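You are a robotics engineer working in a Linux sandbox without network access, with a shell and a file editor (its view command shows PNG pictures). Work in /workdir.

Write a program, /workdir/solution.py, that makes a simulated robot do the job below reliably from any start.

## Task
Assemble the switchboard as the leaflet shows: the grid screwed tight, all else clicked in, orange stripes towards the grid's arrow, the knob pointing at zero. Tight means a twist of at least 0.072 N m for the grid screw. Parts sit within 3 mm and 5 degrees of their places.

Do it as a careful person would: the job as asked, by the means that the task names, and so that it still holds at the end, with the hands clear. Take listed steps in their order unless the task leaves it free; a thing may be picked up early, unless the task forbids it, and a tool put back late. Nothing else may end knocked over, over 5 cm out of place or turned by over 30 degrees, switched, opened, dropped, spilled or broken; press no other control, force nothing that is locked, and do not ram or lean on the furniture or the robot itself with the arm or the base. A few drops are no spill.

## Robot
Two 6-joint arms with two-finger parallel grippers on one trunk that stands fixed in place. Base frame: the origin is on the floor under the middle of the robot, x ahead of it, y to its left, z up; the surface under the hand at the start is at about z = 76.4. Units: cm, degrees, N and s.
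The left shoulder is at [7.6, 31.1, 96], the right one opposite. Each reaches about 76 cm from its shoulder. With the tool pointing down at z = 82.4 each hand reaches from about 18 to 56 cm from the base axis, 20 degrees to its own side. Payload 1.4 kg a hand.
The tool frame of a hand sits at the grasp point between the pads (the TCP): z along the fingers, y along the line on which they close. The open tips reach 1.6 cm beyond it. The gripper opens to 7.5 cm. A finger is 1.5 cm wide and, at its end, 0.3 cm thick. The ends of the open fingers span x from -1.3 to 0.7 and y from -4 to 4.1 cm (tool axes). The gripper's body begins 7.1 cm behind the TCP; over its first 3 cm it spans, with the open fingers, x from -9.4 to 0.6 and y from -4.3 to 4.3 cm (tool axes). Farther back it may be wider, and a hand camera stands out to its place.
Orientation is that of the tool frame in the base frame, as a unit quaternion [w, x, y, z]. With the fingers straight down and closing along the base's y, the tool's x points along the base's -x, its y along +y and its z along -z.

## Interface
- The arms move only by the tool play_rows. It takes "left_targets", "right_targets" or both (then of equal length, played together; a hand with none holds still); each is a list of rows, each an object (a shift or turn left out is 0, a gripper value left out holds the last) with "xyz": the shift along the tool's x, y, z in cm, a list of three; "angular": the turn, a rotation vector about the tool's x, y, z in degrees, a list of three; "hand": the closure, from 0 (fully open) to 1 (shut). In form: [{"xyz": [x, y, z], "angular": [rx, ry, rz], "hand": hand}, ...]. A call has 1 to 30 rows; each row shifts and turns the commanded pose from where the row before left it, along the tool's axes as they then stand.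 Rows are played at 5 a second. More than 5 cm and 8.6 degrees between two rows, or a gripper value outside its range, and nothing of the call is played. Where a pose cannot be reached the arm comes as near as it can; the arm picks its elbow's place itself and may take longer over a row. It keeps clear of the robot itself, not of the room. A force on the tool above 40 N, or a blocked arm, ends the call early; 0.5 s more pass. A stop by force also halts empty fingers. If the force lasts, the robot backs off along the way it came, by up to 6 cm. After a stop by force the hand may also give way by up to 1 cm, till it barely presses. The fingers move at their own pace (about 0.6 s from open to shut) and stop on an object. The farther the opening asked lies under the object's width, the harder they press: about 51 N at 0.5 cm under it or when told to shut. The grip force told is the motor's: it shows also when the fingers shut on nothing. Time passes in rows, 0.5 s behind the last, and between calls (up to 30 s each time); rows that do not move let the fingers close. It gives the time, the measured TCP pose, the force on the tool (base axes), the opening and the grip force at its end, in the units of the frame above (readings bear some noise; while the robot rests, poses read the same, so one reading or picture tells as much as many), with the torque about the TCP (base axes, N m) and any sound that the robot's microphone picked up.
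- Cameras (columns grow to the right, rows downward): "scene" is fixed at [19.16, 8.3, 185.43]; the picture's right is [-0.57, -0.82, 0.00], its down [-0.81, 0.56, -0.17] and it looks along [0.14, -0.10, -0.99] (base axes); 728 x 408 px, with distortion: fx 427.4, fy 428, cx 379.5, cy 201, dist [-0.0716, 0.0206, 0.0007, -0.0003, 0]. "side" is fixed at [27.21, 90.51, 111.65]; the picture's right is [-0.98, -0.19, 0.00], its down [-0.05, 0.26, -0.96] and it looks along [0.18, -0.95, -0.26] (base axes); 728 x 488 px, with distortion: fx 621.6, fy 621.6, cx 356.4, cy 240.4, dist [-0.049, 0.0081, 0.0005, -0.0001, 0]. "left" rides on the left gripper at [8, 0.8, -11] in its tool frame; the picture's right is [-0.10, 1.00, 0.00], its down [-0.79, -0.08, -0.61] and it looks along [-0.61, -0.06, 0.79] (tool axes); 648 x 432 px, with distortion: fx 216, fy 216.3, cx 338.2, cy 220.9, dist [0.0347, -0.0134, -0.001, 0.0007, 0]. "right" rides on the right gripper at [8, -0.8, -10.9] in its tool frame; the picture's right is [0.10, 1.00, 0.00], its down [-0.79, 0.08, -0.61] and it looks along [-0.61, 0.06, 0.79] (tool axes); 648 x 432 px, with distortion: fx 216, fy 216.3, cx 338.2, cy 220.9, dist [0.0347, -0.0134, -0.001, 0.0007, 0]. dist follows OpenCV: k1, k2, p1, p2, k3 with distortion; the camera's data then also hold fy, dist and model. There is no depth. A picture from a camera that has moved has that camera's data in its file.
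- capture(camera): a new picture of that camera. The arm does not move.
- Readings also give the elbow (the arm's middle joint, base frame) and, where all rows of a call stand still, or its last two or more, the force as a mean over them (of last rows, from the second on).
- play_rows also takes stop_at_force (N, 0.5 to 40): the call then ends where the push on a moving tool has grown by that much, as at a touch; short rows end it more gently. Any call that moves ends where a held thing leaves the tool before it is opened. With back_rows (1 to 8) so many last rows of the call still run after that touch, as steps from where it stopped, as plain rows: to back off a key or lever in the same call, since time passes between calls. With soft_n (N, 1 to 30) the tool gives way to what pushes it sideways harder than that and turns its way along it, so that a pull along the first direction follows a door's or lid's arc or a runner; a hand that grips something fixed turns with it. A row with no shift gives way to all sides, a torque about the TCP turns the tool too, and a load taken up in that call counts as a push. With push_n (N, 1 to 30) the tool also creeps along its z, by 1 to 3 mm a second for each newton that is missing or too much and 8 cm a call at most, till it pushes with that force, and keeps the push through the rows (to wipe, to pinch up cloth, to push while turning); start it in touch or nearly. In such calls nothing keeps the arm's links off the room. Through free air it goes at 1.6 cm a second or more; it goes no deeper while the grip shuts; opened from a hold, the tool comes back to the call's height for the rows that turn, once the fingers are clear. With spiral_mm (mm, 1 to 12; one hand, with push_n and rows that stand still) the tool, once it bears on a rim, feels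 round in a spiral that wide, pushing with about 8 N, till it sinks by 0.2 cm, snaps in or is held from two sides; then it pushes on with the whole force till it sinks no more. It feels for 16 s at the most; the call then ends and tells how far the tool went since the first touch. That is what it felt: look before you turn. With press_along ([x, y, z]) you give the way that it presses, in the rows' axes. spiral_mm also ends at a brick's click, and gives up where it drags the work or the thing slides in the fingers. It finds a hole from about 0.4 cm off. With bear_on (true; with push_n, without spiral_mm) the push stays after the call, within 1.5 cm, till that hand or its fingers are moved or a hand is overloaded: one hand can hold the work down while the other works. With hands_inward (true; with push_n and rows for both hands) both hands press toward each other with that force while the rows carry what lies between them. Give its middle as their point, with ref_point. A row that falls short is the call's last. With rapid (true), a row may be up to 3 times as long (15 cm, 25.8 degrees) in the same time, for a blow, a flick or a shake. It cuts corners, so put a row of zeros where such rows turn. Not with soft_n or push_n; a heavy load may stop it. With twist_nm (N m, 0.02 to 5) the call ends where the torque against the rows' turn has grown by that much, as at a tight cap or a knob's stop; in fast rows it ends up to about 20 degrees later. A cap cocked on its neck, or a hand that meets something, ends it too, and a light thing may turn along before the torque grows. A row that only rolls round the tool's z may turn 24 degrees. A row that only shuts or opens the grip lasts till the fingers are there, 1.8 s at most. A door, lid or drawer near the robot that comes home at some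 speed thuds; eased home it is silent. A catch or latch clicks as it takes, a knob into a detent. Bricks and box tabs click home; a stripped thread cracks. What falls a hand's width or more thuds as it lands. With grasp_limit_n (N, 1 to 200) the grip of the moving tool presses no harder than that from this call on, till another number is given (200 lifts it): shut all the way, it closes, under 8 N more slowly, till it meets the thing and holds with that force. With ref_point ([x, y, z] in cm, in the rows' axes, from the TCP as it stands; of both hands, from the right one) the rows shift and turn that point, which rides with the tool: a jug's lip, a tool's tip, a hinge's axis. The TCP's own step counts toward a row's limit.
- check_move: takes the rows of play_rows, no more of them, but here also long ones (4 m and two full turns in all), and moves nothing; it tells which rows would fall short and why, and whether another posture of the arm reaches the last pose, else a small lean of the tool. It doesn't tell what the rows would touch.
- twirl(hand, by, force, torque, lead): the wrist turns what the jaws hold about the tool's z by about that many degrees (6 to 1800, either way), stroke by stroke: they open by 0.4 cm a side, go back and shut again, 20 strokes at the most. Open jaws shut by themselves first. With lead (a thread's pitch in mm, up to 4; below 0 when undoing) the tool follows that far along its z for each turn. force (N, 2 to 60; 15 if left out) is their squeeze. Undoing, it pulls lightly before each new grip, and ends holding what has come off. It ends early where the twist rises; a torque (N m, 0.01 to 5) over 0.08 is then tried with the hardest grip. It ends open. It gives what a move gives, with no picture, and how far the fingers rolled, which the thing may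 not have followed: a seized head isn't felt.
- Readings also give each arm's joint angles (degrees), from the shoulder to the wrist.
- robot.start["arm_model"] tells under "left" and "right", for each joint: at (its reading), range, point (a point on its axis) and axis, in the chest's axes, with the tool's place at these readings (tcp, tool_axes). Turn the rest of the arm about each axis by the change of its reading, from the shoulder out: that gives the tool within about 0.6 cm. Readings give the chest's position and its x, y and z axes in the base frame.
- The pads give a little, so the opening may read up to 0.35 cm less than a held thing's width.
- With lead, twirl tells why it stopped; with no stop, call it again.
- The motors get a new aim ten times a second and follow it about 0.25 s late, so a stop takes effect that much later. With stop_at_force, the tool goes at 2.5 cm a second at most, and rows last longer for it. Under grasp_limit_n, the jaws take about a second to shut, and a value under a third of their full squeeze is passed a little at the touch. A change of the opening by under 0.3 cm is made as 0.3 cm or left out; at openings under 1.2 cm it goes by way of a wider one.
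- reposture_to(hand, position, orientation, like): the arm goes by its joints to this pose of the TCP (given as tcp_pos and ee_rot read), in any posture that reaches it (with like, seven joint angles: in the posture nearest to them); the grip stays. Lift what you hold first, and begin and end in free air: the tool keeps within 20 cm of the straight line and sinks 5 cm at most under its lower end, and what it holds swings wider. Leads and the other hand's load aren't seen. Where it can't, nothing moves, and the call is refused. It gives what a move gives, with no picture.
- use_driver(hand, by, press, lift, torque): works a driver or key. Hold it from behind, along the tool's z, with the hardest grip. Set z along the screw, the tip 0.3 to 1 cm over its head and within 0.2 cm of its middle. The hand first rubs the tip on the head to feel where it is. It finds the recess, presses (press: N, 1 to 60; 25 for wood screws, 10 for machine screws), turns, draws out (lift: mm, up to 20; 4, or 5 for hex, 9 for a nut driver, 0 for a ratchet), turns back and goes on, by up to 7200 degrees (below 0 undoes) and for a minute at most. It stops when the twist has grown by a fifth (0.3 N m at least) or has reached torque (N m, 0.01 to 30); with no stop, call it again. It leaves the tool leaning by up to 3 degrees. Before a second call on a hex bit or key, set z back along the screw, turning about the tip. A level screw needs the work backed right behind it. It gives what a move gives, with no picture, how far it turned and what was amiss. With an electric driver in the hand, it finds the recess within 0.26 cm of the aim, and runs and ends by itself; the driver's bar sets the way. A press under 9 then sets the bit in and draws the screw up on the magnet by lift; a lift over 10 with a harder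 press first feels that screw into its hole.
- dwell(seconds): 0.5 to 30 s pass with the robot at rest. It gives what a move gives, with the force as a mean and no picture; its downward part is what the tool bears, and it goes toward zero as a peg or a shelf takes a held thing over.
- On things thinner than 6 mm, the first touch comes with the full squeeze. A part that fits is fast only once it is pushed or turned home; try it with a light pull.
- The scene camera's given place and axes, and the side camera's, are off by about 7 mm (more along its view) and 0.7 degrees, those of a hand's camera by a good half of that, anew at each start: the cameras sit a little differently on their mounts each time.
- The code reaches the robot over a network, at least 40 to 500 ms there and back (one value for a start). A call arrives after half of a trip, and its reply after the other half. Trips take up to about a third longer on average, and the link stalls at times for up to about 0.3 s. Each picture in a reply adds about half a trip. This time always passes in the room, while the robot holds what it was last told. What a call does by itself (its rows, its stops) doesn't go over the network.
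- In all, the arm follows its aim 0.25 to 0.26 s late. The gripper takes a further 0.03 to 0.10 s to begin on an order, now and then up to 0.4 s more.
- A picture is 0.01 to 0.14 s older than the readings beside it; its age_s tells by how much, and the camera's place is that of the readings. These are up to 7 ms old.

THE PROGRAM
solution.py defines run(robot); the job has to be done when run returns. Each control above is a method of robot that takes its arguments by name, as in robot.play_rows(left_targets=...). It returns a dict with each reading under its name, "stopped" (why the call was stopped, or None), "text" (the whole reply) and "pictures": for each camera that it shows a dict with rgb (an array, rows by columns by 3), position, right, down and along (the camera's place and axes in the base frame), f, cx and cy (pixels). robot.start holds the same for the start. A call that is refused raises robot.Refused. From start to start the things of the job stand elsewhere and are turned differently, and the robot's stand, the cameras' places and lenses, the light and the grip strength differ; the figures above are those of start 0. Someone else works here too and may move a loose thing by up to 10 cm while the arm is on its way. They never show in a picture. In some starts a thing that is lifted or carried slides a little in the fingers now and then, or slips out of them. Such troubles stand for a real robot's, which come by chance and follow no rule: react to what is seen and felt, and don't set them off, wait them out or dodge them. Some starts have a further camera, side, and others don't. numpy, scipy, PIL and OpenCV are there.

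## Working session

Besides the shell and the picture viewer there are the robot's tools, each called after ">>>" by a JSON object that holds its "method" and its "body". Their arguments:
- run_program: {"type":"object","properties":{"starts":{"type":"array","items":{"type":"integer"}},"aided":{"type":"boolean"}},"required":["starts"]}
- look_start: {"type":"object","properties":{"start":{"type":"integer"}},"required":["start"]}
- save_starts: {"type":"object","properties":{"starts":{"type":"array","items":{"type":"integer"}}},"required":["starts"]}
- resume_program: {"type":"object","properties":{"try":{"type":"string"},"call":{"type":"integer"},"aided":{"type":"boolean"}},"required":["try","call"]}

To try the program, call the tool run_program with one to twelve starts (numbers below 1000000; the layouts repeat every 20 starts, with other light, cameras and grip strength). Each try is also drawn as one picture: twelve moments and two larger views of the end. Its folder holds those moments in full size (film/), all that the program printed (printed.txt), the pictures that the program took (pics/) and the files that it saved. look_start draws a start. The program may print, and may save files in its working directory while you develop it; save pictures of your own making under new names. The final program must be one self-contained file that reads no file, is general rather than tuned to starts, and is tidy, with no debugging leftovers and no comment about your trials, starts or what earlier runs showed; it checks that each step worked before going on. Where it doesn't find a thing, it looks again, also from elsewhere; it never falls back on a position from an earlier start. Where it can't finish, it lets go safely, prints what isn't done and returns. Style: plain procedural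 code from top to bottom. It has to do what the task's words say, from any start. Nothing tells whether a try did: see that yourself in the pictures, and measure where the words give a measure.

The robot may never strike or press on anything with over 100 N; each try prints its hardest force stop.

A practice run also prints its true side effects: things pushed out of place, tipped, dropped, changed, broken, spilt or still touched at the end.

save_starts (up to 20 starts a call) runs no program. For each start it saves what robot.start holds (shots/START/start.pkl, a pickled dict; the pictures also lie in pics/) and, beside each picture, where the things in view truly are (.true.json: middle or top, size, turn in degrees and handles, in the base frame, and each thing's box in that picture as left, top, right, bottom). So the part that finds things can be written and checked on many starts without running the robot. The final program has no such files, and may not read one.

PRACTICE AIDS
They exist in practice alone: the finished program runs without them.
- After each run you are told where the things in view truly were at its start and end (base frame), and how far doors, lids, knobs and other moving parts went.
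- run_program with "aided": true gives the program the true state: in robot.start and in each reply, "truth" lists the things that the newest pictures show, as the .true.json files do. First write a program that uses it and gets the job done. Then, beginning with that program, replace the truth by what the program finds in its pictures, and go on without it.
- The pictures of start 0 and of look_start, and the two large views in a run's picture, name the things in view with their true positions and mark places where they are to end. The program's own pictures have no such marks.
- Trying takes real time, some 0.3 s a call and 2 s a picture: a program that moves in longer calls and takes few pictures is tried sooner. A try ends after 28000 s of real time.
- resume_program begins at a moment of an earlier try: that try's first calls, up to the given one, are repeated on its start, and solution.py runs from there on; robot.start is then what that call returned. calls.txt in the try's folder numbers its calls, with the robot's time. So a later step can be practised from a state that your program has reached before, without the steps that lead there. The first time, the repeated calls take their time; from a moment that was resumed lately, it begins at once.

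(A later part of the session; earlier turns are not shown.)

```bash
cd /workdir && cat src/c_edges.py src/d_arms.py src/e_track.py
```

```text
# ---------------------------------------------------------------- fitting solids to the edges in a picture

GAMMA = 1.6


def make_view(picture):
    axes = np.array([picture["right"], picture["down"], picture["along"]], float).T
    u, _, v = np.linalg.svd(axes)
    return Record(rgb=np.asarray(picture["rgb"], np.float32), pose=pose(picture["position"], u @ v),
                  focal=np.array([picture["f"], picture.get("fy", picture["f"])]),
                  centre=np.array([picture["cx"], picture["cy"]]),
                  dist=np.array(picture.get("dist", np.zeros(5)), float))


def pixels(view, local):
    """Where points, given in the camera's frame, show in the picture."""
    xy = np.clip(local[..., :2] / np.maximum(local[..., 2:], 0.5), -2, 2)
    x, y = xy[..., 0], xy[..., 1]
    k1, k2, p1, p2, k3 = view.dist
    r2 = x * x + y * y
    near = np.minimum(r2, 4.0)
    bend = 1 + near * (k1 + near * (k2 + near * k3))
    return view.centre + view.focal * np.stack([x * bend + 2 * p1 * x * y + p2 * (r2 + 2 * x * x),
                                                y * bend + 2 * p2 * x * y + p1 * (r2 + 2 * y * y)], -1)


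def project(view, points):
    return pixels(view, carry(inv(view.pose), points))


def sight_lines(view, spots):
    matrix = np.array([[view.focal[0], 0, view.centre[0]], [0, view.focal[1], view.centre[1]], [0, 0, 1]])
    xy = cv2.undistortPoints(np.asarray(spots, float).reshape(-1, 1, 2), matrix, view.dist)[:, 0]
    return np.c_[xy, np.ones(len(xy))] @ view.pose[:3, :3].T


def in_picture(view, local, margin=3):
    spots = pixels(view, local)
    size = np.array(view.rgb.shape[1::-1])
    return (local[..., 2] > 2) & ((spots > margin) & (spots < size - 1 - margin)).all(-1)


def sample(image, spots):
    spots = spots.astype(np.float32)
    return cv2.remap(image, spots[..., 0], spots[..., 1], cv2.INTER_LINEAR, borderMode=cv2.BORDER_REPLICATE)


def stress_hue(change):
    """Colour changes with their hue part enlarged, since shadows leave that part alone."""
    mean = change.mean(-1, keepdims=True)
    return (mean + 2.2 * (change - mean)) / np.sqrt(3)


def edge_points(view, bodies, others, spacing):
    """Points along those edges of the bodies that should show, with the colour step expected across each."""
    eye, found = view.pose[:3, 3], []
    for index, body in enumerate(bodies):
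        shape, to_camera = body.shape, inv(view.pose) @ body.pose
        facing = np.einsum("eij,ej->ei", shape.beside, carry(inv(body.pose), eye) - shape.edges[:, 0]) > 0
        crease = (shape.beside[:, 0] * shape.beside[:, 1]).sum(1) < 0.75
        edges = shape.edges[(facing[:, 0] != facing[:, 1]) | (facing.all(1) & crease)]
        ends = carry(to_camera, edges)
        shown = in_picture(view, ends).any(1) & (ends[..., 2] > 2).all(1)
        if not shown.any():
            continue
        edges, ends = edges[shown], ends[shown]
        length = norm(np.diff(pixels(view, ends), axis=1)[:, 0], axis=1) + 1e-6
        total = np.cumsum(length)
        step = min(spacing, max(1.5, total[-1] / 150))
        stops = np.arange(step / 2, total[-1], step)
        at = np.searchsorted(total, stops)
        way = edges[at, 1] - edges[at, 0]
        found.append(np.c_[np.full(len(at), index), edges[at, 1] - way * ((total[at] - stops) / length[at])[:, None],
                           unit(way)])
    found = np.vstack(found + [np.zeros((0, 7))])
    marks = Record(body=found[:, 0].astype(int), point=found[:, 1:4], way=found[:, 4:])
    local, _, across = place_marks(view, bodies, marks)
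    offsets = np.array([-2.2, -0.5, 0.5, 2.2])[:, None, None] * np.c_[across / view.focal, np.zeros(len(local))]
    rays = (local / local[:, 2:] + offsets).reshape(-1, 3) @ view.pose[:3, :3].T
    depth, which, paint, normal = cast(bodies + others, eye, rays)
    depth, which, paint = depth.reshape(4, -1), which.reshape(4, -1), paint.reshape(4, -1)
    colour = COLOURS[paint] + np.log(np.interp(normal[:, 2], (-1, 0, 1), (0.35, 0.62, 1))).reshape(4, -1, 1)
    steps = stress_hue(np.diff(colour, axis=0))
    steps[:, (paint[1:3] == PAINT["steel"]).all(0)] = 0
    size = norm(steps, axis=2)
    slack = 0.1 + local[:, 2] * 3 / view.focal[0]
    own = ((which[1:3] == marks.body) & (np.abs(depth[1:3] - local[:, 2]) < slack)).any(0)
    good = (own & (depth[1:3].min(0) > local[:, 2] - slack) & in_picture(view, local) & (size[1] > 0.22)
            & (np.maximum(size[0], size[2]) < 0.7 * size[1]) & (paint != PAINT["other"]).all(0))
    shiny = (paint[1:3] == PAINT["steel"]).any(0) & np.isin(paint[1:3], (PAINT["wood"], PAINT["cloth"])).any(0)
    steps[1, shiny] -= steps[1, shiny].mean(1, keepdims=True)
    return Record(body=marks.body[good], point=marks.point[good], way=marks.way[good], step=steps[1][good])


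def place_marks(view, bodies, marks):
    """Edge points in the camera's frame and in the picture, and the picture's direction across their edges."""
    frames = (inv(view.pose) @ np.array([body.pose for body in bodies]))[marks.body]
    local = np.einsum("nij,nj->ni", frames[:, :3, :3], marks.point) + frames[:, :3, 3]
    spots = pixels(view, local)
    along = unit(pixels(view, local + 0.02 * np.einsum("nij,nj->ni", frames[:, :3, :3], marks.way)) - spots)
    return local, spots, np.c_[-along[:, 1], along[:, 0]]


def edge_responses(view, spots, across, step, reach):
    """How well each place within reach across each edge shows the expected step, and the peaks' exact places."""
    along = np.c_[across[:, 1], -across[:, 0]]
    line = spots[:, None] + np.arange(-reach - 2, reach + 3)[:, None] * across[:, None]
    profile = (sum(sample(view.rgb, line + k * along[:, None]) for k in (-1.2, 0, 1.2)) / 3 + 10) ** GAMMA
    change = profile[:, 2:] - profile[:, :-2]
    weight = stress_hue(unit(step))[:, None] / ((profile[:, 3:-1] + profile[:, 1:-3]) * GAMMA / 2)
    before, here, after = ((change[:, k:k + 2 * reach + 1] * weight).sum(2) for k in range(3))
    peak = (here >= before) & (here > after)
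    exact = np.arange(-reach, reach + 1) + np.where(peak, (after - before) / (2 * (2 * here - before - after) + 1e-9), 0)
    strength = np.clip(here / (0.3 * np.minimum(norm(step, axis=1), 1.0)[:, None] + 0.04), 0, 1.5)
    return strength, peak, exact


def mark_slopes(view, local, across, pivot):
    """Pixels that each edge point moves across its edge for each cm and degree that its body moves."""
    scaled = across * view.focal / local[:, 2:]
    shift = np.c_[scaled, -(scaled * local[:, :2]).sum(1) / local[:, 2]] @ view.pose[:3, :3].T
    return np.c_[shift, np.radians(np.cross(carry(view.pose, local) - pivot, shift))]


def middle_of(body):
    return carry(body.pose, body.shape.middle)


# ---------------------------------------------------------------- the arms' geometry
# Joints: swivel, shoulder, elbow, wrist pitch, wrist lean and roll, all in degrees.

SHOULDER_OUT, UPPER_ARM, FOREARM, ELBOW_KINK, WRIST = 2.0, 26.4, 25.24, 13.75, 7.39
WRIST_TO_TCP = np.array([4.4, 0.0, 16.64])
JOINT_LIMITS = np.array([[-148, -88, 2, -88, -88, -118], [173, 118, 175, 88, 88, 118]], float)
DOWN = np.diag([-1.0, 1.0, -1.0])

# What the motors cannot tell: joint offsets, the arm's footing, sag, a rest that changes as the arm moves,
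# and how the camera sits on the hand.
ERROR_MEAN = np.r_[0, 0.7, 0.6, 0, 0, 0, 0, 0, 0.2, 0, -1.0, 0, 0.25, -0.1, 0.05, 0.7, -0.6, np.zeros(12)]
ERROR_DOUBT = np.r_[0.7, 0.5, 0.6, 2.2, 1.8, 3.0, 0.9, 0.6, 0.3, 0.25, 0.3, 0.4, 0.3, 0.3, 0.3, 0.3, 0.4,
                    0.06, 0.07, 0.04, 0.13, 0.13, 0.13, np.zeros(6)]
REST, MOUNT = slice(17, 23), slice(23, 29)


def turns(axis, angles):
    """Rotation matrices about one of the three axes."""
    angles = np.radians(angles)
    result = np.zeros(np.shape(angles) + (3, 3))
    a, b = (axis + 1) % 3, (axis + 2) % 3
    result[..., axis, axis] = 1
    result[..., a, a] = result[..., b, b] = np.cos(angles)
    result[..., b, a], result[..., a, b] = np.sin(angles), -np.sin(angles)
    return result


def poses(places, axes):
    result = np.zeros(np.broadcast_shapes(np.shape(places)[:-1], np.shape(axes)[:-2]) + (4, 4))
    result[..., :3, :3], result[..., :3, 3], result[..., 3, 3] = axes, places, 1
    return result


def pointing(place, yaw=0.0, pitch=0.0, lean=0.0):
    """A tool pose with the fingers down, its camera behind them as seen along yaw, tipped forward by pitch."""
    return poses(place, turns(2, yaw) @ turns(1, -np.asarray(pitch)) @ turns(0, lean) @ DOWN)


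def link_angles(joints):
    return np.cumsum(joints[..., 1:4], -1) - (0, ELBOW_KINK, 0)


def arm_links(joints):
    """The elbow and the two wrist joints, from the shoulder."""
    angles, lengths = np.radians(link_angles(joints)), (UPPER_ARM, FOREARM, WRIST)
    out, up = SHOULDER_OUT + np.cumsum(np.sin(angles) * lengths, -1), np.cumsum(np.cos(angles) * lengths, -1)
    swivel = np.radians(joints[..., :1])
    return np.stack([out * np.cos(swivel), out * np.sin(swivel), up], -1)


def arm_pose(joints):
    axes = (turns(2, joints[..., 0]) @ turns(1, link_angles(joints)[..., 2]) @ turns(0, joints[..., 4])
            @ turns(2, joints[..., 5]))
    return poses(arm_links(joints)[..., 2, :] + axes @ WRIST_TO_TCP, axes)


def arm_joints(tools):
    """The joints for tool poses given from the shoulder; where the arm is too short, the elbow reads below 14."""
    wrist = tools[..., :3, 3] - tools[..., :3, :3] @ WRIST_TO_TCP
    swivel = np.degrees(np.arctan2(wrist[..., 1], wrist[..., 0]))
    axes = turns(2, -swivel) @ tools[..., :3, :3]
    slope = np.arctan2(axes[..., 0, 2], axes[..., 2, 2]) % (2 * np.pi)
    out = norm(wrist[..., :2], axis=-1) - SHOULDER_OUT - WRIST * np.sin(slope)
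    up = wrist[..., 2] - WRIST * np.cos(slope)
    bend = np.arccos(np.clip((out ** 2 + up ** 2 - UPPER_ARM ** 2 - FOREARM ** 2) / (2 * UPPER_ARM * FOREARM), -1, 1))
    shoulder = np.degrees(np.arctan2(out, up) - np.arctan2(FOREARM * np.sin(bend), UPPER_ARM + FOREARM * np.cos(bend)))
    elbow = np.degrees(bend) + ELBOW_KINK
    return np.stack([swivel, shoulder, elbow, np.degrees(slope) - shoulder - elbow,
                     -np.degrees(np.arcsin(np.clip(axes[..., 1, 2], -1, 1))),
                     np.degrees(np.arctan2(axes[..., 1, 0], axes[..., 1, 1]))], -1)


def joint_room(joints):
    """Degrees left to the nearest joint limit, or to the stretched elbow."""
    room = np.minimum(joints - JOINT_LIMITS[0], JOINT_LIMITS[1] - joints).min(-1)
    return np.minimum(room, (joints[..., 2] - ELBOW_KINK - 14) / 2)


def joint_errors(error, joints):
    upper, fore, wrist = np.moveaxis(np.sin(np.radians(link_angles(joints))), -1, 0)
    a, b, c, d, e = error[12:17]
    sag = [0 * upper, a * (upper - 0.7) + b * (fore - 0.9), c * (fore - 0.9), d * wrist,
           e * np.sin(np.radians(joints[..., 4])), 0 * upper]
    return error[:6] + np.stack(sag, -1)


def true_pose(hand, joints, error=None):
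    """Where the tool truly is when the motors read these joints."""
    error = hand.error if error is None else error
    tool = nudged(hand.shoulder, error[6:12]) @ arm_pose(joints + joint_errors(error, joints))
    return poses(tool[..., :3, 3] + error[17:20], turn(error[20:23]) @ tool[..., :3, :3])


def joints_for(hand, tools):
    """What the motors have to read for the tool to be truly at these poses."""
    error, tools = hand.error, np.asarray(tools)
    tools = poses(tools[..., :3, 3] - error[17:20], turn(-error[20:23]) @ tools[..., :3, :3])
    wanted = arm_joints(inv(nudged(hand.shoulder, error[6:12])) @ tools)
    joints = wanted - joint_errors(error, wanted - joint_errors(error, wanted - error[:6]))
    return np.where(wanted[..., 2:3] < ELBOW_KINK + 1, wanted, joints)


def tool_of(hand):
    return true_pose(hand, hand.joints)


def mount_of(hand):
    return nudged(hand.mount, hand.error[MOUNT])


# ---------------------------------------------------------------- keeping track of the arms' errors and the parts
# One Kalman filter holds both arms' errors and a twist for each thing. Every picture refines them together.

world = Record(robot=None, reply=None, hands=[], things=[], doubt=np.zeros((0, 0)))
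TABLE = Record(shape=SHAPES["table"], pose=flat(0, 0, TABLE_Z))
SHELF = Record(shape=solid(block(-15, 17.2, -45, 45, 79.7, 87, "other")), pose=np.eye(4))
Thing = type("Thing", (Record,), dict(__eq__=object.__eq__, __ne__=object.__ne__, __hash__=object.__hash__))


def new_slot(doubts):
    size = len(world.doubt)
    world.doubt = np.pad(world.doubt, (0, len(doubts)))
    world.doubt[size:, size:] = np.diag(np.square(doubts))
    return slice(size, len(world.doubt))


def add_thing(kind, frame, doubts):
    thing = Thing(kind=kind, shape=SHAPES[kind], pose=frame, slot=new_slot(doubts), holder=None, grip=None,
                  host=None, lost=False)
    world.things.append(thing)
    return thing


def root_host(thing):
    return thing if thing.host is None else root_host(thing.host)


def family(thing):
    """A thing with all that has been put into it."""
    return [thing] + [part for child in world.things if child.host is thing for part in family(child)]


def loosen(thing, doubts):
    """Add to the doubt of a thing's pose, as the six standard deviations of a twist. What sits in it goes along."""
    root = np.zeros((len(world.doubt), 6))
    for part in family(thing):
        root[part.slot] = lever(middle_of(part) - middle_of(thing)) * doubts
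    world.doubt += root @ root.T


def put(thing, frame, doubts):
    """Forget what was known of a thing's pose, but for how it sits in its host."""
    change, move = np.eye(len(world.doubt)), frame @ inv(thing.pose)
    parts = family(thing)
    for part in parts:
        part.pose, part.lost = move @ part.pose, False
    for part in parts:
        change[part.slot, thing.slot] -= lever(middle_of(part) - middle_of(thing))
        if thing.host is not None:
            change[part.slot, thing.host.slot] = lever(middle_of(part) - middle_of(thing.host))
    world.doubt = change @ world.doubt @ change.T
    loosen(thing, doubts)


def lever(offset):
    """Turns a twist about a point into the same twist about the point at this offset from it."""
    result = np.eye(6)
    result[:3, 3:] = np.radians(np.cross(np.eye(3), offset).T)
    return result


def both_axes(frame):
    return np.kron(np.eye(2), frame[:3, :3])


def tool_slopes(hand):
    """How the tool's twist depends on all that the filter holds."""
    tool, slopes = tool_of(hand), np.zeros((6, len(world.doubt)))
    for index, step in enumerate(0.01 * np.eye(len(hand.error))[:REST.stop]):
        slopes[:, hand.slot.start + index] = twist_between(tool, true_pose(hand, hand.joints, hand.error + step)) / 0.01
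    return slopes


def thing_slopes(thing, tools):
    """How a thing's twist about its middle depends on all that the filter holds; in a hand it is kept in tool axes."""
    slopes = np.zeros((6, len(world.doubt)))
    slopes[:, thing.slot] = np.eye(6)
    if thing.holder is None:
        return slopes
    tool = tool_of(thing.holder)
    return both_axes(tool) @ slopes + lever(middle_of(thing) - tool[:3, 3]) @ tools[thing.holder.name]


def set_holder(thing, hand):
    """From now on the thing rides with this hand, or with none."""
    tools = {each.name: tool_slopes(each) for each in world.hands}
    change = np.eye(len(world.doubt))
    change[thing.slot] = thing_slopes(thing, tools)
    if thing.holder is not None:
        thing.holder.held = None
    thing.holder = hand
    if hand is not None:
        tool = tool_of(hand)
        change[thing.slot] = both_axes(tool).T @ (change[thing.slot] - lever(middle_of(thing) - tool[:3, 3]) @ tools[hand.name])
        hand.held, thing.grip = thing, inv(tool) @ thing.pose
    world.doubt = change @ world.doubt @ change.T


def note_joints(hand, joints):
    """The arm has moved: the changeable rest of its error fades, and what it holds goes along."""
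    keep = np.exp(-norm((joints - hand.joints) * (1, 1, 1, 0.7, 0.7, 0.4)) / 25 - 0.02)
    rest = np.arange(len(world.doubt))[hand.slot][REST]
    hand.error[REST] *= keep
    world.doubt[rest] *= keep
    world.doubt[:, rest] *= keep
    world.doubt[rest, rest] += (1 - keep ** 2) * ERROR_DOUBT[REST] ** 2
    hand.joints = joints
    if hand.held is not None:
        hand.held.pose = tool_of(hand) @ hand.held.grip


def remember():
    return ([hand.error.copy() for hand in world.hands], [(thing.pose, thing.grip) for thing in world.things],
            world.doubt.copy())


def restore(memory, change=None):
    """Go back to a remembered state, plus a change to it."""
    change = np.zeros(len(memory[2])) if change is None else change
    world.doubt = memory[2].copy()
    for hand, error in zip(world.hands, memory[0]):
        hand.error = error + change[hand.slot]
    for thing, (frame, grip) in zip(world.things, memory[1]):
        if thing.holder is None:
            thing.pose = nudged(frame, change[thing.slot], carry(frame, thing.shape.middle))
        else:
            thing.grip = nudged(grip, change[thing.slot], carry(grip, thing.shape.middle))
            thing.pose = tool_of(thing.holder) @ thing.grip


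def root_of(covariance):
    values, vectors = np.linalg.eigh(covariance)
    return vectors * np.sqrt(np.maximum(values, 0))


def hand_bodies(hand):
    tool = tool_of(hand)
    return [Record(shape=PALM, pose=tool)] + [Record(shape=finger, pose=tool @ flat(0, side * hand.width / 2, 0))
                                              for finger, side in zip(FINGERS, (1, -1))]


def robot_bodies(hand):
    """What of the robot may stand before this hand's camera."""
    bodies = hand_bodies(hand) + [Record(shape=SHELF.shape, pose=flat(0.8, 0, 0))]
    for arm in world.hands:
        joints = arm.shoulder[:3, 3] + np.vstack([np.zeros(3), arm_links(arm.joints)])
        links = [(joints[0], joints[1]), (joints[1], joints[2])] + [(joints[2], tool_of(arm)[:3, 3])] * (arm is not hand)
        bodies += [Record(shape=LINK, pose=pose(start, turn_onto(UP, end - start))) for start, end in links]
    return bodies


def scenery(but=()):
    """All that is known to lie or stand about."""
    things = [thing for thing in world.things if not thing.lost and thing not in but]
    return things + [TABLE, SHELF] + [Record(shape=SURROUNDINGS, pose=board.pose) for board in world.things[:1]]


def measure_marks(view, bodies, marks, reach):
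    """For edge points: what the picture shows across them, and how they move with all that the filter holds."""
    tools = {hand.name: tool_slopes(hand) for hand in world.hands if hand is view.hand or hand.held is not None}
    local, spots, across = place_marks(view, bodies, marks)
    tool = tool_of(view.hand)
    camera = lever(view.pose[:3, 3] - tool[:3, 3]) @ tools[view.hand.name]
    camera[:, view.hand.slot][:, MOUNT] = both_axes(tool)
    slopes = -mark_slopes(view, local, across, view.pose[:3, 3]) @ camera
    for index, body in enumerate(bodies):
        mine = marks.body == index
        slopes[mine] += mark_slopes(view, local[mine], across[mine], middle_of(body)) @ thing_slopes(body, tools)
    return edge_responses(view, spots, across, marks.step, reach) + (slopes,)


def best_draw(strength, peak, slopes):
    """Of many random moves of the edge points along their slopes, the one that brings most of them onto edges."""
    reach = strength.shape[1] // 2
    left, sizes, right = np.linalg.svd(slopes, full_matrices=False)
    count = max(1, min(6, int((sizes > 0.5 * np.sqrt(len(slopes))).sum())))
    slopes, strength = left[:, :count] * sizes[:count], (np.minimum(strength, 1) * peak).astype(np.float32)
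    rows = np.arange(len(slopes))[:, None] * (2 * reach + 1) + reach
    random, mean, spread = np.random.default_rng(0), np.zeros(count), np.eye(count)
    for blur in np.geomspace(max(reach / 7, 1.2), 1.0, 4):
        soft = np.max([np.roll(strength, k, 1) * np.exp(-0.5 * (k / blur) ** 2)
                       for k in range(-int(2.5 * blur), int(2.5 * blur) + 1)], axis=0)
        soft[:, [0, -1]] = 0
        draws = mean + np.vstack([np.zeros(count), random.normal(size=(200 * count, count)) @ spread.T])
        score = soft.ravel()[rows + np.clip(np.rint(slopes @ draws.T), -reach, reach).astype(int)].mean(0)
        best = draws[np.argsort(0.004 * (draws ** 2).sum(1) - score)[:25]]
        mean, spread = best[0], root_of(0.6 * np.atleast_2d(np.cov(best.T)) + 0.0004 * np.eye(count))
    return mean @ right[:count]


def best_move(strength, peak, exact, slopes, state, scale, pixel_doubt=0.8):
    """The state, in units of its doubt, that best fits the edges near the edge points. Stray edges weigh little."""
    rows, change = np.arange(len(slopes)), np.zeros(len(state))
    for _ in range(5):
        miss = exact - (slopes @ change)[:, None]
        chosen = (peak * strength / (1 + (miss / (1.5 * scale)) ** 2)).argmax(1)
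        miss, sure = miss[rows, chosen], np.minimum((peak * strength)[rows, chosen], 1)
        weight = (sure / (1 + (miss / scale) ** 2) / pixel_doubt) ** 2
        normal = slopes.T @ (slopes * weight[:, None]) + np.eye(len(state))
        change += np.linalg.solve(normal, slopes.T @ (weight * miss) - state - change)
    return state + change, normal, (np.abs(miss) < 0.9) & (sure > 0.35)


def fit_things(view, bodies):
    """Update the filter from the bodies' edges in a hand's picture.

    Returns for each body how many edge points should show, and which share of them was found."""
    memory, root = remember(), root_of(world.doubt)
    others, state, spread = hand_bodies(view.hand) + scenery(bodies), np.zeros(len(root)), None
    shown = np.zeros(len(bodies), int)
    for stage in range(5):
        view.pose = tool_of(view.hand) @ mount_of(view.hand)
        others[:3] = hand_bodies(view.hand)
        if stage < 2 and spread is not None and spread < 4:
            continue
        if stage < 4:
            marks = edge_points(view, bodies, others, 9 if stage < 2 else 5)
        if len(marks.body) < 5:
            restore(memory)
            return shown, shown * 0.0
        if spread is None:
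            spread = 2.5 * np.percentile(norm(measure_marks(view, bodies, marks, 1)[3] @ root, axis=1), 75)
        reach = int(np.clip(spread if stage == 0 else spread / 3, 5, 36)) if stage < 2 else (4, 2, 2)[stage - 2]
        strength, peak, exact, slopes = measure_marks(view, bodies, marks, reach)
        if stage < 2 and spread >= 4:
            narrow = (1, 0.4)[stage]
            state = state + narrow * best_draw(strength, peak, narrow * slopes @ root)
        elif stage >= 2:
            state, normal, found = best_move(strength, peak, exact, slopes @ root, state, (1.5, 0.8, 0.5)[stage - 2])
        restore(memory, root @ state)
    world.doubt = root @ np.linalg.solve(normal, root.T)
    view.pose = tool_of(view.hand) @ mount_of(view.hand)
    shown = np.bincount(marks.body, minlength=len(bodies))
    return shown, np.bincount(marks.body, found, len(bodies)) / np.maximum(shown, 1)


# ---------------------------------------------------------------- where a hand's camera sits, from its view of the fingers

def finger_marks(view, width):
    """Points on the outlines of both fingers, and the picture's direction out of the finger at each."""
    parts = [(a + (b - a) * share, b - a) for a, b in zip(FINGER_OUTLINE[:-1], FINGER_OUTLINE[1:])
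             for share in np.linspace(0, 1, int(2.5 * norm(b - a)) + 4)[1:-1]]
    points, ways = np.transpose(parts, (1, 0, 2))
    sides = np.repeat([1, -1], len(points))[:, None]
    mirror = np.where([False, True, False], sides, 1)
    points, ways = np.tile(points + (0, width / 2, 0), (2, 1)) * mirror, np.tile(ways, (2, 1)) * mirror
    spots = project(view, points)
    along = unit(project(view, points + 0.02 * unit(ways)) - spots)
    return carry(inv(view.pose), points), spots, np.c_[along[:, 1], -along[:, 0]] * sides


def fit_mount(nominal, views):
    """The camera's true pose in the tool's frame, its covariance, and the share of the outlines that was found."""
    root = np.eye(6)
    root[:3, :3], root[3:, 3:] = nominal[:3, :3] * (0.25, 0.25, 0.5), 0.25 * np.eye(3)
    state = np.zeros(6)
    for stage, reach in enumerate((26, 9, 4, 2, 2)):
        found = []
        for view in views:
            view.pose = nudged(nominal, root @ state)
            local, spots, across = finger_marks(view, view.width)
            found.append(edge_responses(view, spots, across, np.ones((len(spots), 3)), reach)
                         + (-mark_slopes(view, local, across, view.pose[:3, 3]) @ root,))
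        strength, peak, exact, slopes = map(np.concatenate, zip(*found))
        if stage < 2:
            narrow = (1, 0.35)[stage]
            state = state + narrow * best_draw(strength, peak, narrow * slopes)
        else:
            state, normal, found = best_move(strength, peak, exact, slopes, state, reach / 3, 0.45)
    return nudged(nominal, root @ state), root @ np.linalg.solve(normal, root.T), found.mean()
```

```bash
cd /workdir && cat src/f_moves.py src/g_ways.py src/i_look.py
```

```text
# ---------------------------------------------------------------- moving the arms

FULL_OPENING = 7.5


def note(reply):
    """Take over the readings of a reply."""
    world.reply = reply
    for hand in world.hands:
        hand.read = pose(reply[hand.name + "_tcp_pos"],
                         Rotation.from_quat(np.roll(reply[hand.name + "_ee_rot"], -1)).as_matrix())
        hand.width, hand.squeeze = reply[hand.name + "_width"], reply[hand.name + "_grip_force"]
        hand.force = np.array(reply.get(hand.name + "_mean force", reply[hand.name + "_ft_force"]), float)
        hand.torque = np.array(reply[hand.name + "_torque"], float)
        if hand.last_read is None or np.abs(hand.read - hand.last_read).max() > 0.025:
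            hand.last_read = hand.read
            note_joints(hand, arm_joints(inv(hand.shoulder) @ hand.read))
    return reply


def meet_robot(robot):
    world.robot, start = robot, robot.start
    chest = pose(start["chest position"], np.transpose(start["chest axes"]))
    for name in ("left", "right"):
        points = carry(chest, start["arm_model"][name]["point"])
        world.hands.append(Record(name=name, shoulder=flat(*points[0, :2], points[1, 2]), error=ERROR_MEAN.copy(),
                                  slot=new_slot(ERROR_DOUBT), joints=np.zeros(6), last_read=None, held=None, mounts=[], parked=True))
    note(start)
    for hand in world.hands:
        hand.mount = inv(hand.read) @ make_view(start["pictures"][hand.name]).pose


def mean_pose(frames):
    return nudged(frames[0], np.median([twist_between(frames[0], frame) for frame in frames], axis=0))


def take_view(hand):
    """A picture from the hand's camera. Its place is steadier than the tool's reading, so the joints follow it."""
    view = make_view(world.robot.capture(camera=hand.name)["pictures"][hand.name])
    hand.mounts.append(inv(hand.read) @ view.pose)
    note_joints(hand, arm_joints(inv(hand.shoulder) @ view.pose @ inv(mean_pose(hand.mounts))))
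    view.hand, view.width, view.pose = hand, hand.width, tool_of(hand) @ mount_of(hand)
    view.robot = robot_bodies(hand)
    return view


def between(start, end, step=4.5, swing=8.0):
    """Poses along the straight way from one pose to another, the first left out."""
    twist = twist_between(start, end)
    count = int(max(1, np.ceil(max(norm(twist[:3]) / step, norm(twist[3:]) / swing))))
    return [nudged(start, twist * (index + 1) / count) for index in range(count)]


def rows_through(hand, joints):
    rows, last = [], hand.shoulder @ arm_pose(hand.joints)
    for frame in hand.shoulder @ arm_pose(np.array(joints)):
        for stop in between(last, frame, 4.9, 8.5):
            step = inv(last) @ stop
            rows.append(dict(xyz=step[:3, 3].tolist(), angular=turn_vector(step).tolist()))
            last = stop
    return rows


def play(hand, rows, **options):
    """Plays rows; tells whether they all ran."""
    for first in range(0, len(rows), 30):
        if note(world.robot.play_rows(**{hand.name + "_targets": rows[first:first + 30]}, **options))["stopped"]:
            return False
    return True


def slide(hand, *tools, step=4.5, swing=8.0, **options):
    """Move the tool straight through these true poses."""
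    way = [tool_of(hand)]
    for tool in tools:
        way += between(way[-1], tool, step, swing)
    return play(hand, rows_through(hand, joints_for(hand, way[1:])), **options)


def settle(hand, tool, within=0.07, tries=4):
    """The joints' friction leaves the tool a little off its aim: close the gap."""
    for _ in range(tries):
        miss = twist_between(tool_of(hand), tool)
        if norm(miss[:3]) < within and norm(miss[3:]) < 8 * within:
            break
        slide(hand, tool)


def closure(opening):
    return float(np.clip(1 - opening / FULL_OPENING, 0, 1))


def set_opening(hand, opening, **options):
    play(hand, [dict(hand=closure(opening))], **options)


def calibrate_camera(hand):
    views = []
    for opening in (3.0, 5.0, FULL_OPENING):
        set_opening(hand, opening)
        views.append(take_view(hand))
    hand.mount, world.doubt[hand.slot, hand.slot][MOUNT, MOUNT], share = fit_mount(mean_pose(hand.mounts), views)
    return share


# ---------------------------------------------------------------- finding free ways for a hand

def lattice(*axes):
    return np.array(list(itertools.product(*axes)), float)


def along_edges(pieces, spacing):
    points = [np.linspace(a, b, 2 + int(norm(b - a) / spacing)) for part in pieces for a, b in part.edges]
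    return np.unique(np.vstack(points).round(2), axis=0)


FINGER_POINTS = np.vstack([along_edges(FINGERS[0].pieces[:1], 0.7), along_edges(FINGERS[0].pieces[1:], 2.0)])
PALM_POINTS = np.vstack([lattice(np.linspace(-9.6, 1, 7), np.linspace(-5, 5, 7), [-6.2]),
                         lattice((-9.6, -4.3, 1), (-5, 0, 5), [-10]), lattice((-8, -1), (-3.5, 3.5), (-14, -19))])
CAMERA_POINTS = lattice((-1.6, 0, 1.6), (-1.6, 0, 1.6), (0.2, -3.2))


def obstacles(*but):
    return scenery(but + tuple(hand.held for hand in world.hands))


def gaps(points, bodies, most=4.0):
    """Each point's distance from the nearest body, up to a limit."""
    result = np.full(len(points), most)
    low, high = points.min(0) - most, points.max(0) + most
    for body in bodies:
        shape, middle = body.shape, middle_of(body)
        if norm(middle - np.clip(middle, low, high)) > shape.radius:
            continue
        local = (points - body.pose[:3, 3]) @ body.pose[:3, :3]
        near = np.flatnonzero(np.maximum(shape.low - local, local - shape.high).max(1) < result)
        if len(near):
            heights = shape.planes[:, :3] @ local[near].T.astype(np.float32) + shape.planes[:, 3:]
            result[near] = np.minimum(result[near], np.maximum.reduceat(heights, shape.first).min(0))
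    return result


def clearance(hand, tools, opening, bodies, load=None):
    """For each tool pose, the hand's least gap to the bodies, less a berth that grows away from the fingertips."""
    finger = FINGER_POINTS + (0, opening / 2, 0)
    points = np.vstack([finger, finger * (1, -1, 1), PALM_POINTS, carry(hand.mount, CAMERA_POINTS)])
    berth = 0.055 * norm(points[:, [0, 2]] - (0, 1.6), axis=1) - 0.03
    if load is not None:
        carried = carry(load.grip, along_edges(load.shape.pieces, 2.5)[::1 + len(load.shape.pieces) // 4])
        points, berth = np.vstack([points, carried]), np.r_[berth, np.zeros(len(carried))]
    placed = points @ np.swapaxes(tools[:, :3, :3], 1, 2) + tools[:, None, :3, 3]
    return (gaps(placed.reshape(-1, 3), bodies).reshape(len(tools), -1) - berth).min(1)


def lifted_joints(hand, tool, height):
    """The joints with the tool about that much higher; it moves in or out where the arm cannot go straight up."""
    inward = unit((hand.shoulder[:3, 3] - tool[:3, 3]) * (1, 1, 0))
    shifts = [height * (share * UP + back * inward) for share in (1, 0.7, 0.4, 0) for back in (0, 0.3, 0.6, -0.3)]
    joints = joints_for(hand, poses(tool[:3, 3] + shifts, tool[:3, :3]))
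    return joints[np.argmax(joint_room(joints) > min(1, joint_room(joints[-1]) - 0.1))]


def sweep(hand, start, end):
    """Joints along the even way from one posture to another, spaced so that each step makes one row."""
    fine = np.linspace(start, end, 80)
    tools = arm_pose(fine)
    cosine = (np.einsum("nij,nij->n", tools[1:, :3, :3], tools[:-1, :3, :3]) - 1) / 2
    rows = np.r_[0, np.cumsum(np.maximum(norm(np.diff(tools[:, :3, 3], axis=0), axis=1) / 4.4,
                                         np.degrees(np.arccos(np.clip(cosine, -1, 1))) / 8.2) + 1e-9)]
    return start + np.outer(np.interp(np.linspace(0, rows[-1], int(rows[-1]) + 2), rows, np.linspace(0, 1, 80)), end - start)


def travel(hand, goal, opening=None):
    """Rise as far as needed, cross over and come down at the goal; tells whether the hand got there."""
    if hand.parked:
        hand.parked = False
        for other in world.hands:
            if other is not hand and not other.parked:
                park(other)
    ends, bodies = (tool_of(hand), goal), obstacles()
    width = hand.width if opening is None else max(opening, hand.width)

    def room(joints):
        return clearance(hand, true_pose(hand, np.array(joints)), width, bodies, hand.held)

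    steps = [[lifted_joints(hand, end, height) for height in (0, 1.5, 3, 5, 7, 10, 14)] for end in ends]
    steps = [joints[np.argmax(room(joints) > 1.2):] for joints in steps]
    ways = []
    for extra in range(5):
        ways.append(sweep(hand, *(joints[min(extra, len(joints) - 1)] for joints in steps)))
        needed = np.minimum(np.minimum(np.arange(len(ways[-1])), np.arange(len(ways[-1]))[::-1]) * 0.5 + 1.2, 2.4)
        if (room(ways[-1]) > needed).all():
            break
    way = ways[-1]
    rise = between(ends[0], true_pose(hand, way[0]), 2.5) if norm(way[0] - hand.joints) > 0.5 else []
    fall = between(true_pose(hand, way[-1]), goal, 2.5)
    joints = np.vstack([joints_for(hand, rise + [true_pose(hand, way[0])])[:-1], way[1:], joints_for(hand, fall)])
    rows = rows_through(hand, joints)
    if opening is not None:
        rows[min(len(rise), len(rows) - 1)]["hand"] = closure(opening)
    return play(hand, rows) and norm(tool_of(hand)[:3, 3] - goal[:3, 3]) < 1.5


def park(hand):
    """Out of the other hand's way, and out of the scene camera's."""
    side = np.sign(hand.shoulder[1, 3])
    hand.parked = False
    travel(hand, pointing((26, 37 * side, 99), 15 * side, 10))
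    hand.parked = True


def viewpoint(hand, point, distance, earlier=()):
    """A tool pose from which the camera sees the point past the fingers: steeply, unlike the earlier sight lines,
    and not far from where the hand is. Returns its cost and the pose."""
    yaw, pitch, lean, ahead, scale = lattice(range(-180, 180, 20), range(-30, 60, 12), (-20, 0, 20), (0, 14, 28), (1, 1.25)).T
    axes, mount = pointing((0, 0, 0), yaw, pitch, lean)[:, :3, :3], mount_of(hand)
    rays = np.einsum("nij,nj->ni", axes, turns(1, -ahead)[:, :, 2])
    eyes = point - distance * scale[:, None] * rays
    tools = poses(eyes - axes @ mount[:3, 3], axes)
    joints = joints_for(hand, tools)
    cost = ((np.degrees(np.arccos(np.clip(-rays[:, 2], -1, 1))) / 28) ** 2 + 3 * (scale - 1) + (ahead == 0) * 0.2
            + np.abs(joints - hand.joints).max(1) / 110 + np.where(joint_room(joints) > 4, 0, np.inf))
    for line in earlier:
        cost += 2.5 * np.maximum(1 - np.degrees(np.arccos(np.clip(rays @ line, -1, 1))) / 38, 0)
    order, bodies = np.argsort(cost)[:np.isfinite(cost).sum()], obstacles()
    for first in range(0, min(len(order), 600), 30):
        some = order[first:first + 30]
        for index in some[clearance(hand, tools[some], FULL_OPENING, bodies, hand.held) > 1.3]:
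            depth, which, _, _ = cast(bodies, eyes[index], rays[index][None])
            if depth[0] > distance * scale[index] - 0.6 or norm(middle_of(bodies[which[0]]) - point) < 1.5:
                return cost[index], tools[index]
    return np.inf, None


# ---------------------------------------------------------------- looking at things, and looking for them

LEVEL = np.array([1, 1, 0.1, 0.3, 0.3, 6])
LOOKALIKES = (("rocker", "indicator", "fuse"), ("socket", "regulator"))
OVERVIEW = ((0, 4), (-2, 27), (-12, -8), (-8, -28), (8, -18))


def things_of(*kinds):
    return [thing for thing in world.things if thing.kind in kinds]


def find_board(view):
    """The pose of the rectangle of the board's size that is the most wood-coloured against its surroundings."""
    x, y = np.meshgrid(np.arange(-5, 95, 0.5), np.arange(-75, 75, 0.5), indexing="ij")
    points = np.stack([x, y, np.full_like(x, BOARD_Z)], -1)
    colour = np.log(sample(view.rgb, project(view, points)) + 6)
    shown, yellow = in_picture(view, carry(inv(view.pose), points)), colour[..., 1] - colour[..., 2]
    yellow = shown * (np.clip(yellow - np.percentile(yellow[shown], 25), 0, 0.24) - 0.12)
    x_near, y_near = np.meshgrid(*[np.arange(-46, 46.1, 0.5)] * 2, indexing="ij")
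    best = []
    for yaw in np.arange(-20, 20.1, 1.0):
        along = np.stack([x_near, y_near], -1) @ turn((0, 0, yaw))[:2, :2]
        out = (np.abs(along) - SHAPES["board"].high[:2]).max(-1)
        mask = np.clip(-out, -0.5, 0.5) * np.where(out > -3, out < 2.5, 0.15)
        score = cv2.filter2D(yellow.astype(np.float32), -1, mask.astype(np.float32), borderType=cv2.BORDER_CONSTANT)
        best.append((score.max(), x.ravel()[score.argmax()], y.ravel()[score.argmax()], BOARD_Z, yaw))
    score, *place = max(best)
    return flat(*place) if score > 30 else None


def look(hand, *focus, ignore=()):
    """Take a picture and refine all poses by it. view.seen lists the things that showed where they should;
    those in focus may have slipped a little."""
    view, slack = take_view(hand), 1.0
    things = [thing for thing in scenery(ignore)[:-3] if thing.holder in (None, hand) and thing.kind != "driver"]
    for thing in things:
        if thing.host is None and thing.kind != "board":
            loosen(thing, 0.015 * LEVEL)
    memory, missed = remember(), []
    while True:
        for thing in focus:
            if thing.holder is not None:
                loosen(thing, slack ** 1.2 * np.array([0.04, 0.01, 0.04, 0.2, 0.8, 0.2]))
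            elif thing in things:
                loosen(root_host(thing), slack * 0.1 * LEVEL)
        shown, share = fit_things(view, things)
        bad = [thing for thing, count, part in zip(things, shown, share) if count >= 8 and part < 0.38]
        if not bad:
            break
        restore(memory)
        if slack == 1 and set(bad) & set(focus):
            slack = 7.0
        else:
            things, missed = [thing for thing in things if thing not in bad], missed + bad
    view.seen, view.missed = [thing for thing, count in zip(things, shown) if count >= 8], missed
    view.shares = dict(zip(things, zip(shown, share)))
    return view


def look_at(point, distance, earlier=(), focus=(), ignore=(), hands=None):
    """Bring a camera to where it sees the point, unlike the earlier views if it can, and look."""
    lines, offers = [unit(point - view.pose[:3, 3]) for view in earlier], []
    for hand in hands or world.hands:
        cost, tool = viewpoint(hand, point, distance, lines)
        cost += 0.8 * hand.parked + norm(point - hand.shoulder[:3, 3]) / 12 + 5 * (hand.held is not None)
        offers.append((cost, hand, tool))
    _, hand, tool = min(offers, key=lambda offer: offer[0])
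    if tool is not None:
        travel(hand, tool, None if hand.held else FULL_OPENING)
    view = look(hand, *focus, ignore=ignore)
    balance(view)
    return view


def whole(thing):
    """A thing and all that sits in it, as one body."""
    parts = family(thing)
    shape = thing.shape if len(parts) == 1 else solid(*[
        piece(carry(inv(thing.pose) @ part.pose, each.corners), list(PAINTS)[each.paint])
        for part in parts for each in part.shape.pieces])
    return Record(kind=thing.kind, shape=shape, thing=thing)


def take_find(thing, offer):
    """Box and plate look the same either way round; they count as facing the way they did."""
    flip = thing.kind in ("box", "plate") and offer.pose[:3, 0] @ thing.pose[:3, 0] < 0
    put(thing, offer.pose @ flat(0, 0, 0, 180 * flip), 0.7 * pose_doubts(offer))


def find_in(views, things):
    """Search the pictures for those of the things that are lost, the large ones first."""
    evidences = [evidence(view, scenery(), stride=1 if things[0].kind == "screw" else 2) for view in views]
    for kinds in (["box"], ["grid"], ["plate"], ["driver"], sum(LOOKALIKES, ()), ["knob"], ["screw"]):
        wanted = [whole(thing) for thing in things if thing.lost and thing.kind in kinds]
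        if wanted:
            for body, offer in search(wanted, evidences, scenery(), seeds_of(wanted, evidences, len(wanted) + 7)):
                take_find(body.thing, offer)
                explain(evidences, offer)
    return not any(thing.lost for thing in things)


def lose(thing):
    for part in family(thing):
        part.lost = True


def seek(things, near=None):
    """Look for things: round a point first, then all over the board, then from close by."""
    board, tiny = world.things[0], things[0].kind == "screw"
    for thing in things:
        lose(thing)
    tours = [([carry(board.pose, (*spot, 0)) for spot in OVERVIEW], 29)] * (not tiny)
    tours += [([carry(board.pose, (x, y, 0)) for y in ys], 20)
              for x, ys in ((14, (10, -6, -22)), (-2, (-30, -14, 2)), (-16, (2, -16, -34)), (6, (20, 34)), (-14, (34, 18)))]
    if near is not None:
        tours = [([near, near], 18 if tiny else 26)] * 2 + tours
    earlier = []
    for points, distance in tours:
        for point in points:
            earlier.append(look_at(point, distance, earlier if point is near else ()))
        if find_in(earlier[-len(points):], things):
            return True
    return False


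def inspect(thing):
    """Look at a loose thing closely from two sides and settle how it lies. Tells whether it is there."""
    views, middle, body = [], middle_of(thing), whole(thing)
    for _ in range(2):
        views.append(look_at(middle, 14 + body.shape.radius, views, ignore=family(thing)))
    others, stride = scenery(family(thing)), 1 + (body.shape.radius > 6)
    evidences = [evidence(view, others, window_round(view, middle, body.shape.radius + 2.5), stride) for view in views]
    rivals = [Record(kind=kind, shape=SHAPES[kind]) for kinds in LOOKALIKES if thing.kind in kinds for kind in kinds]
    offers = offers_at(middle, rivals or [body], evidences, others)
    best = max((offer for offer in offers if offer.kind == thing.kind), key=worth, default=None)
    if best is None or best.share < 0.45 or best.total < 0.93 * max(offer.total for offer in offers):
        return False
    take_find(thing, best)
    return True
```

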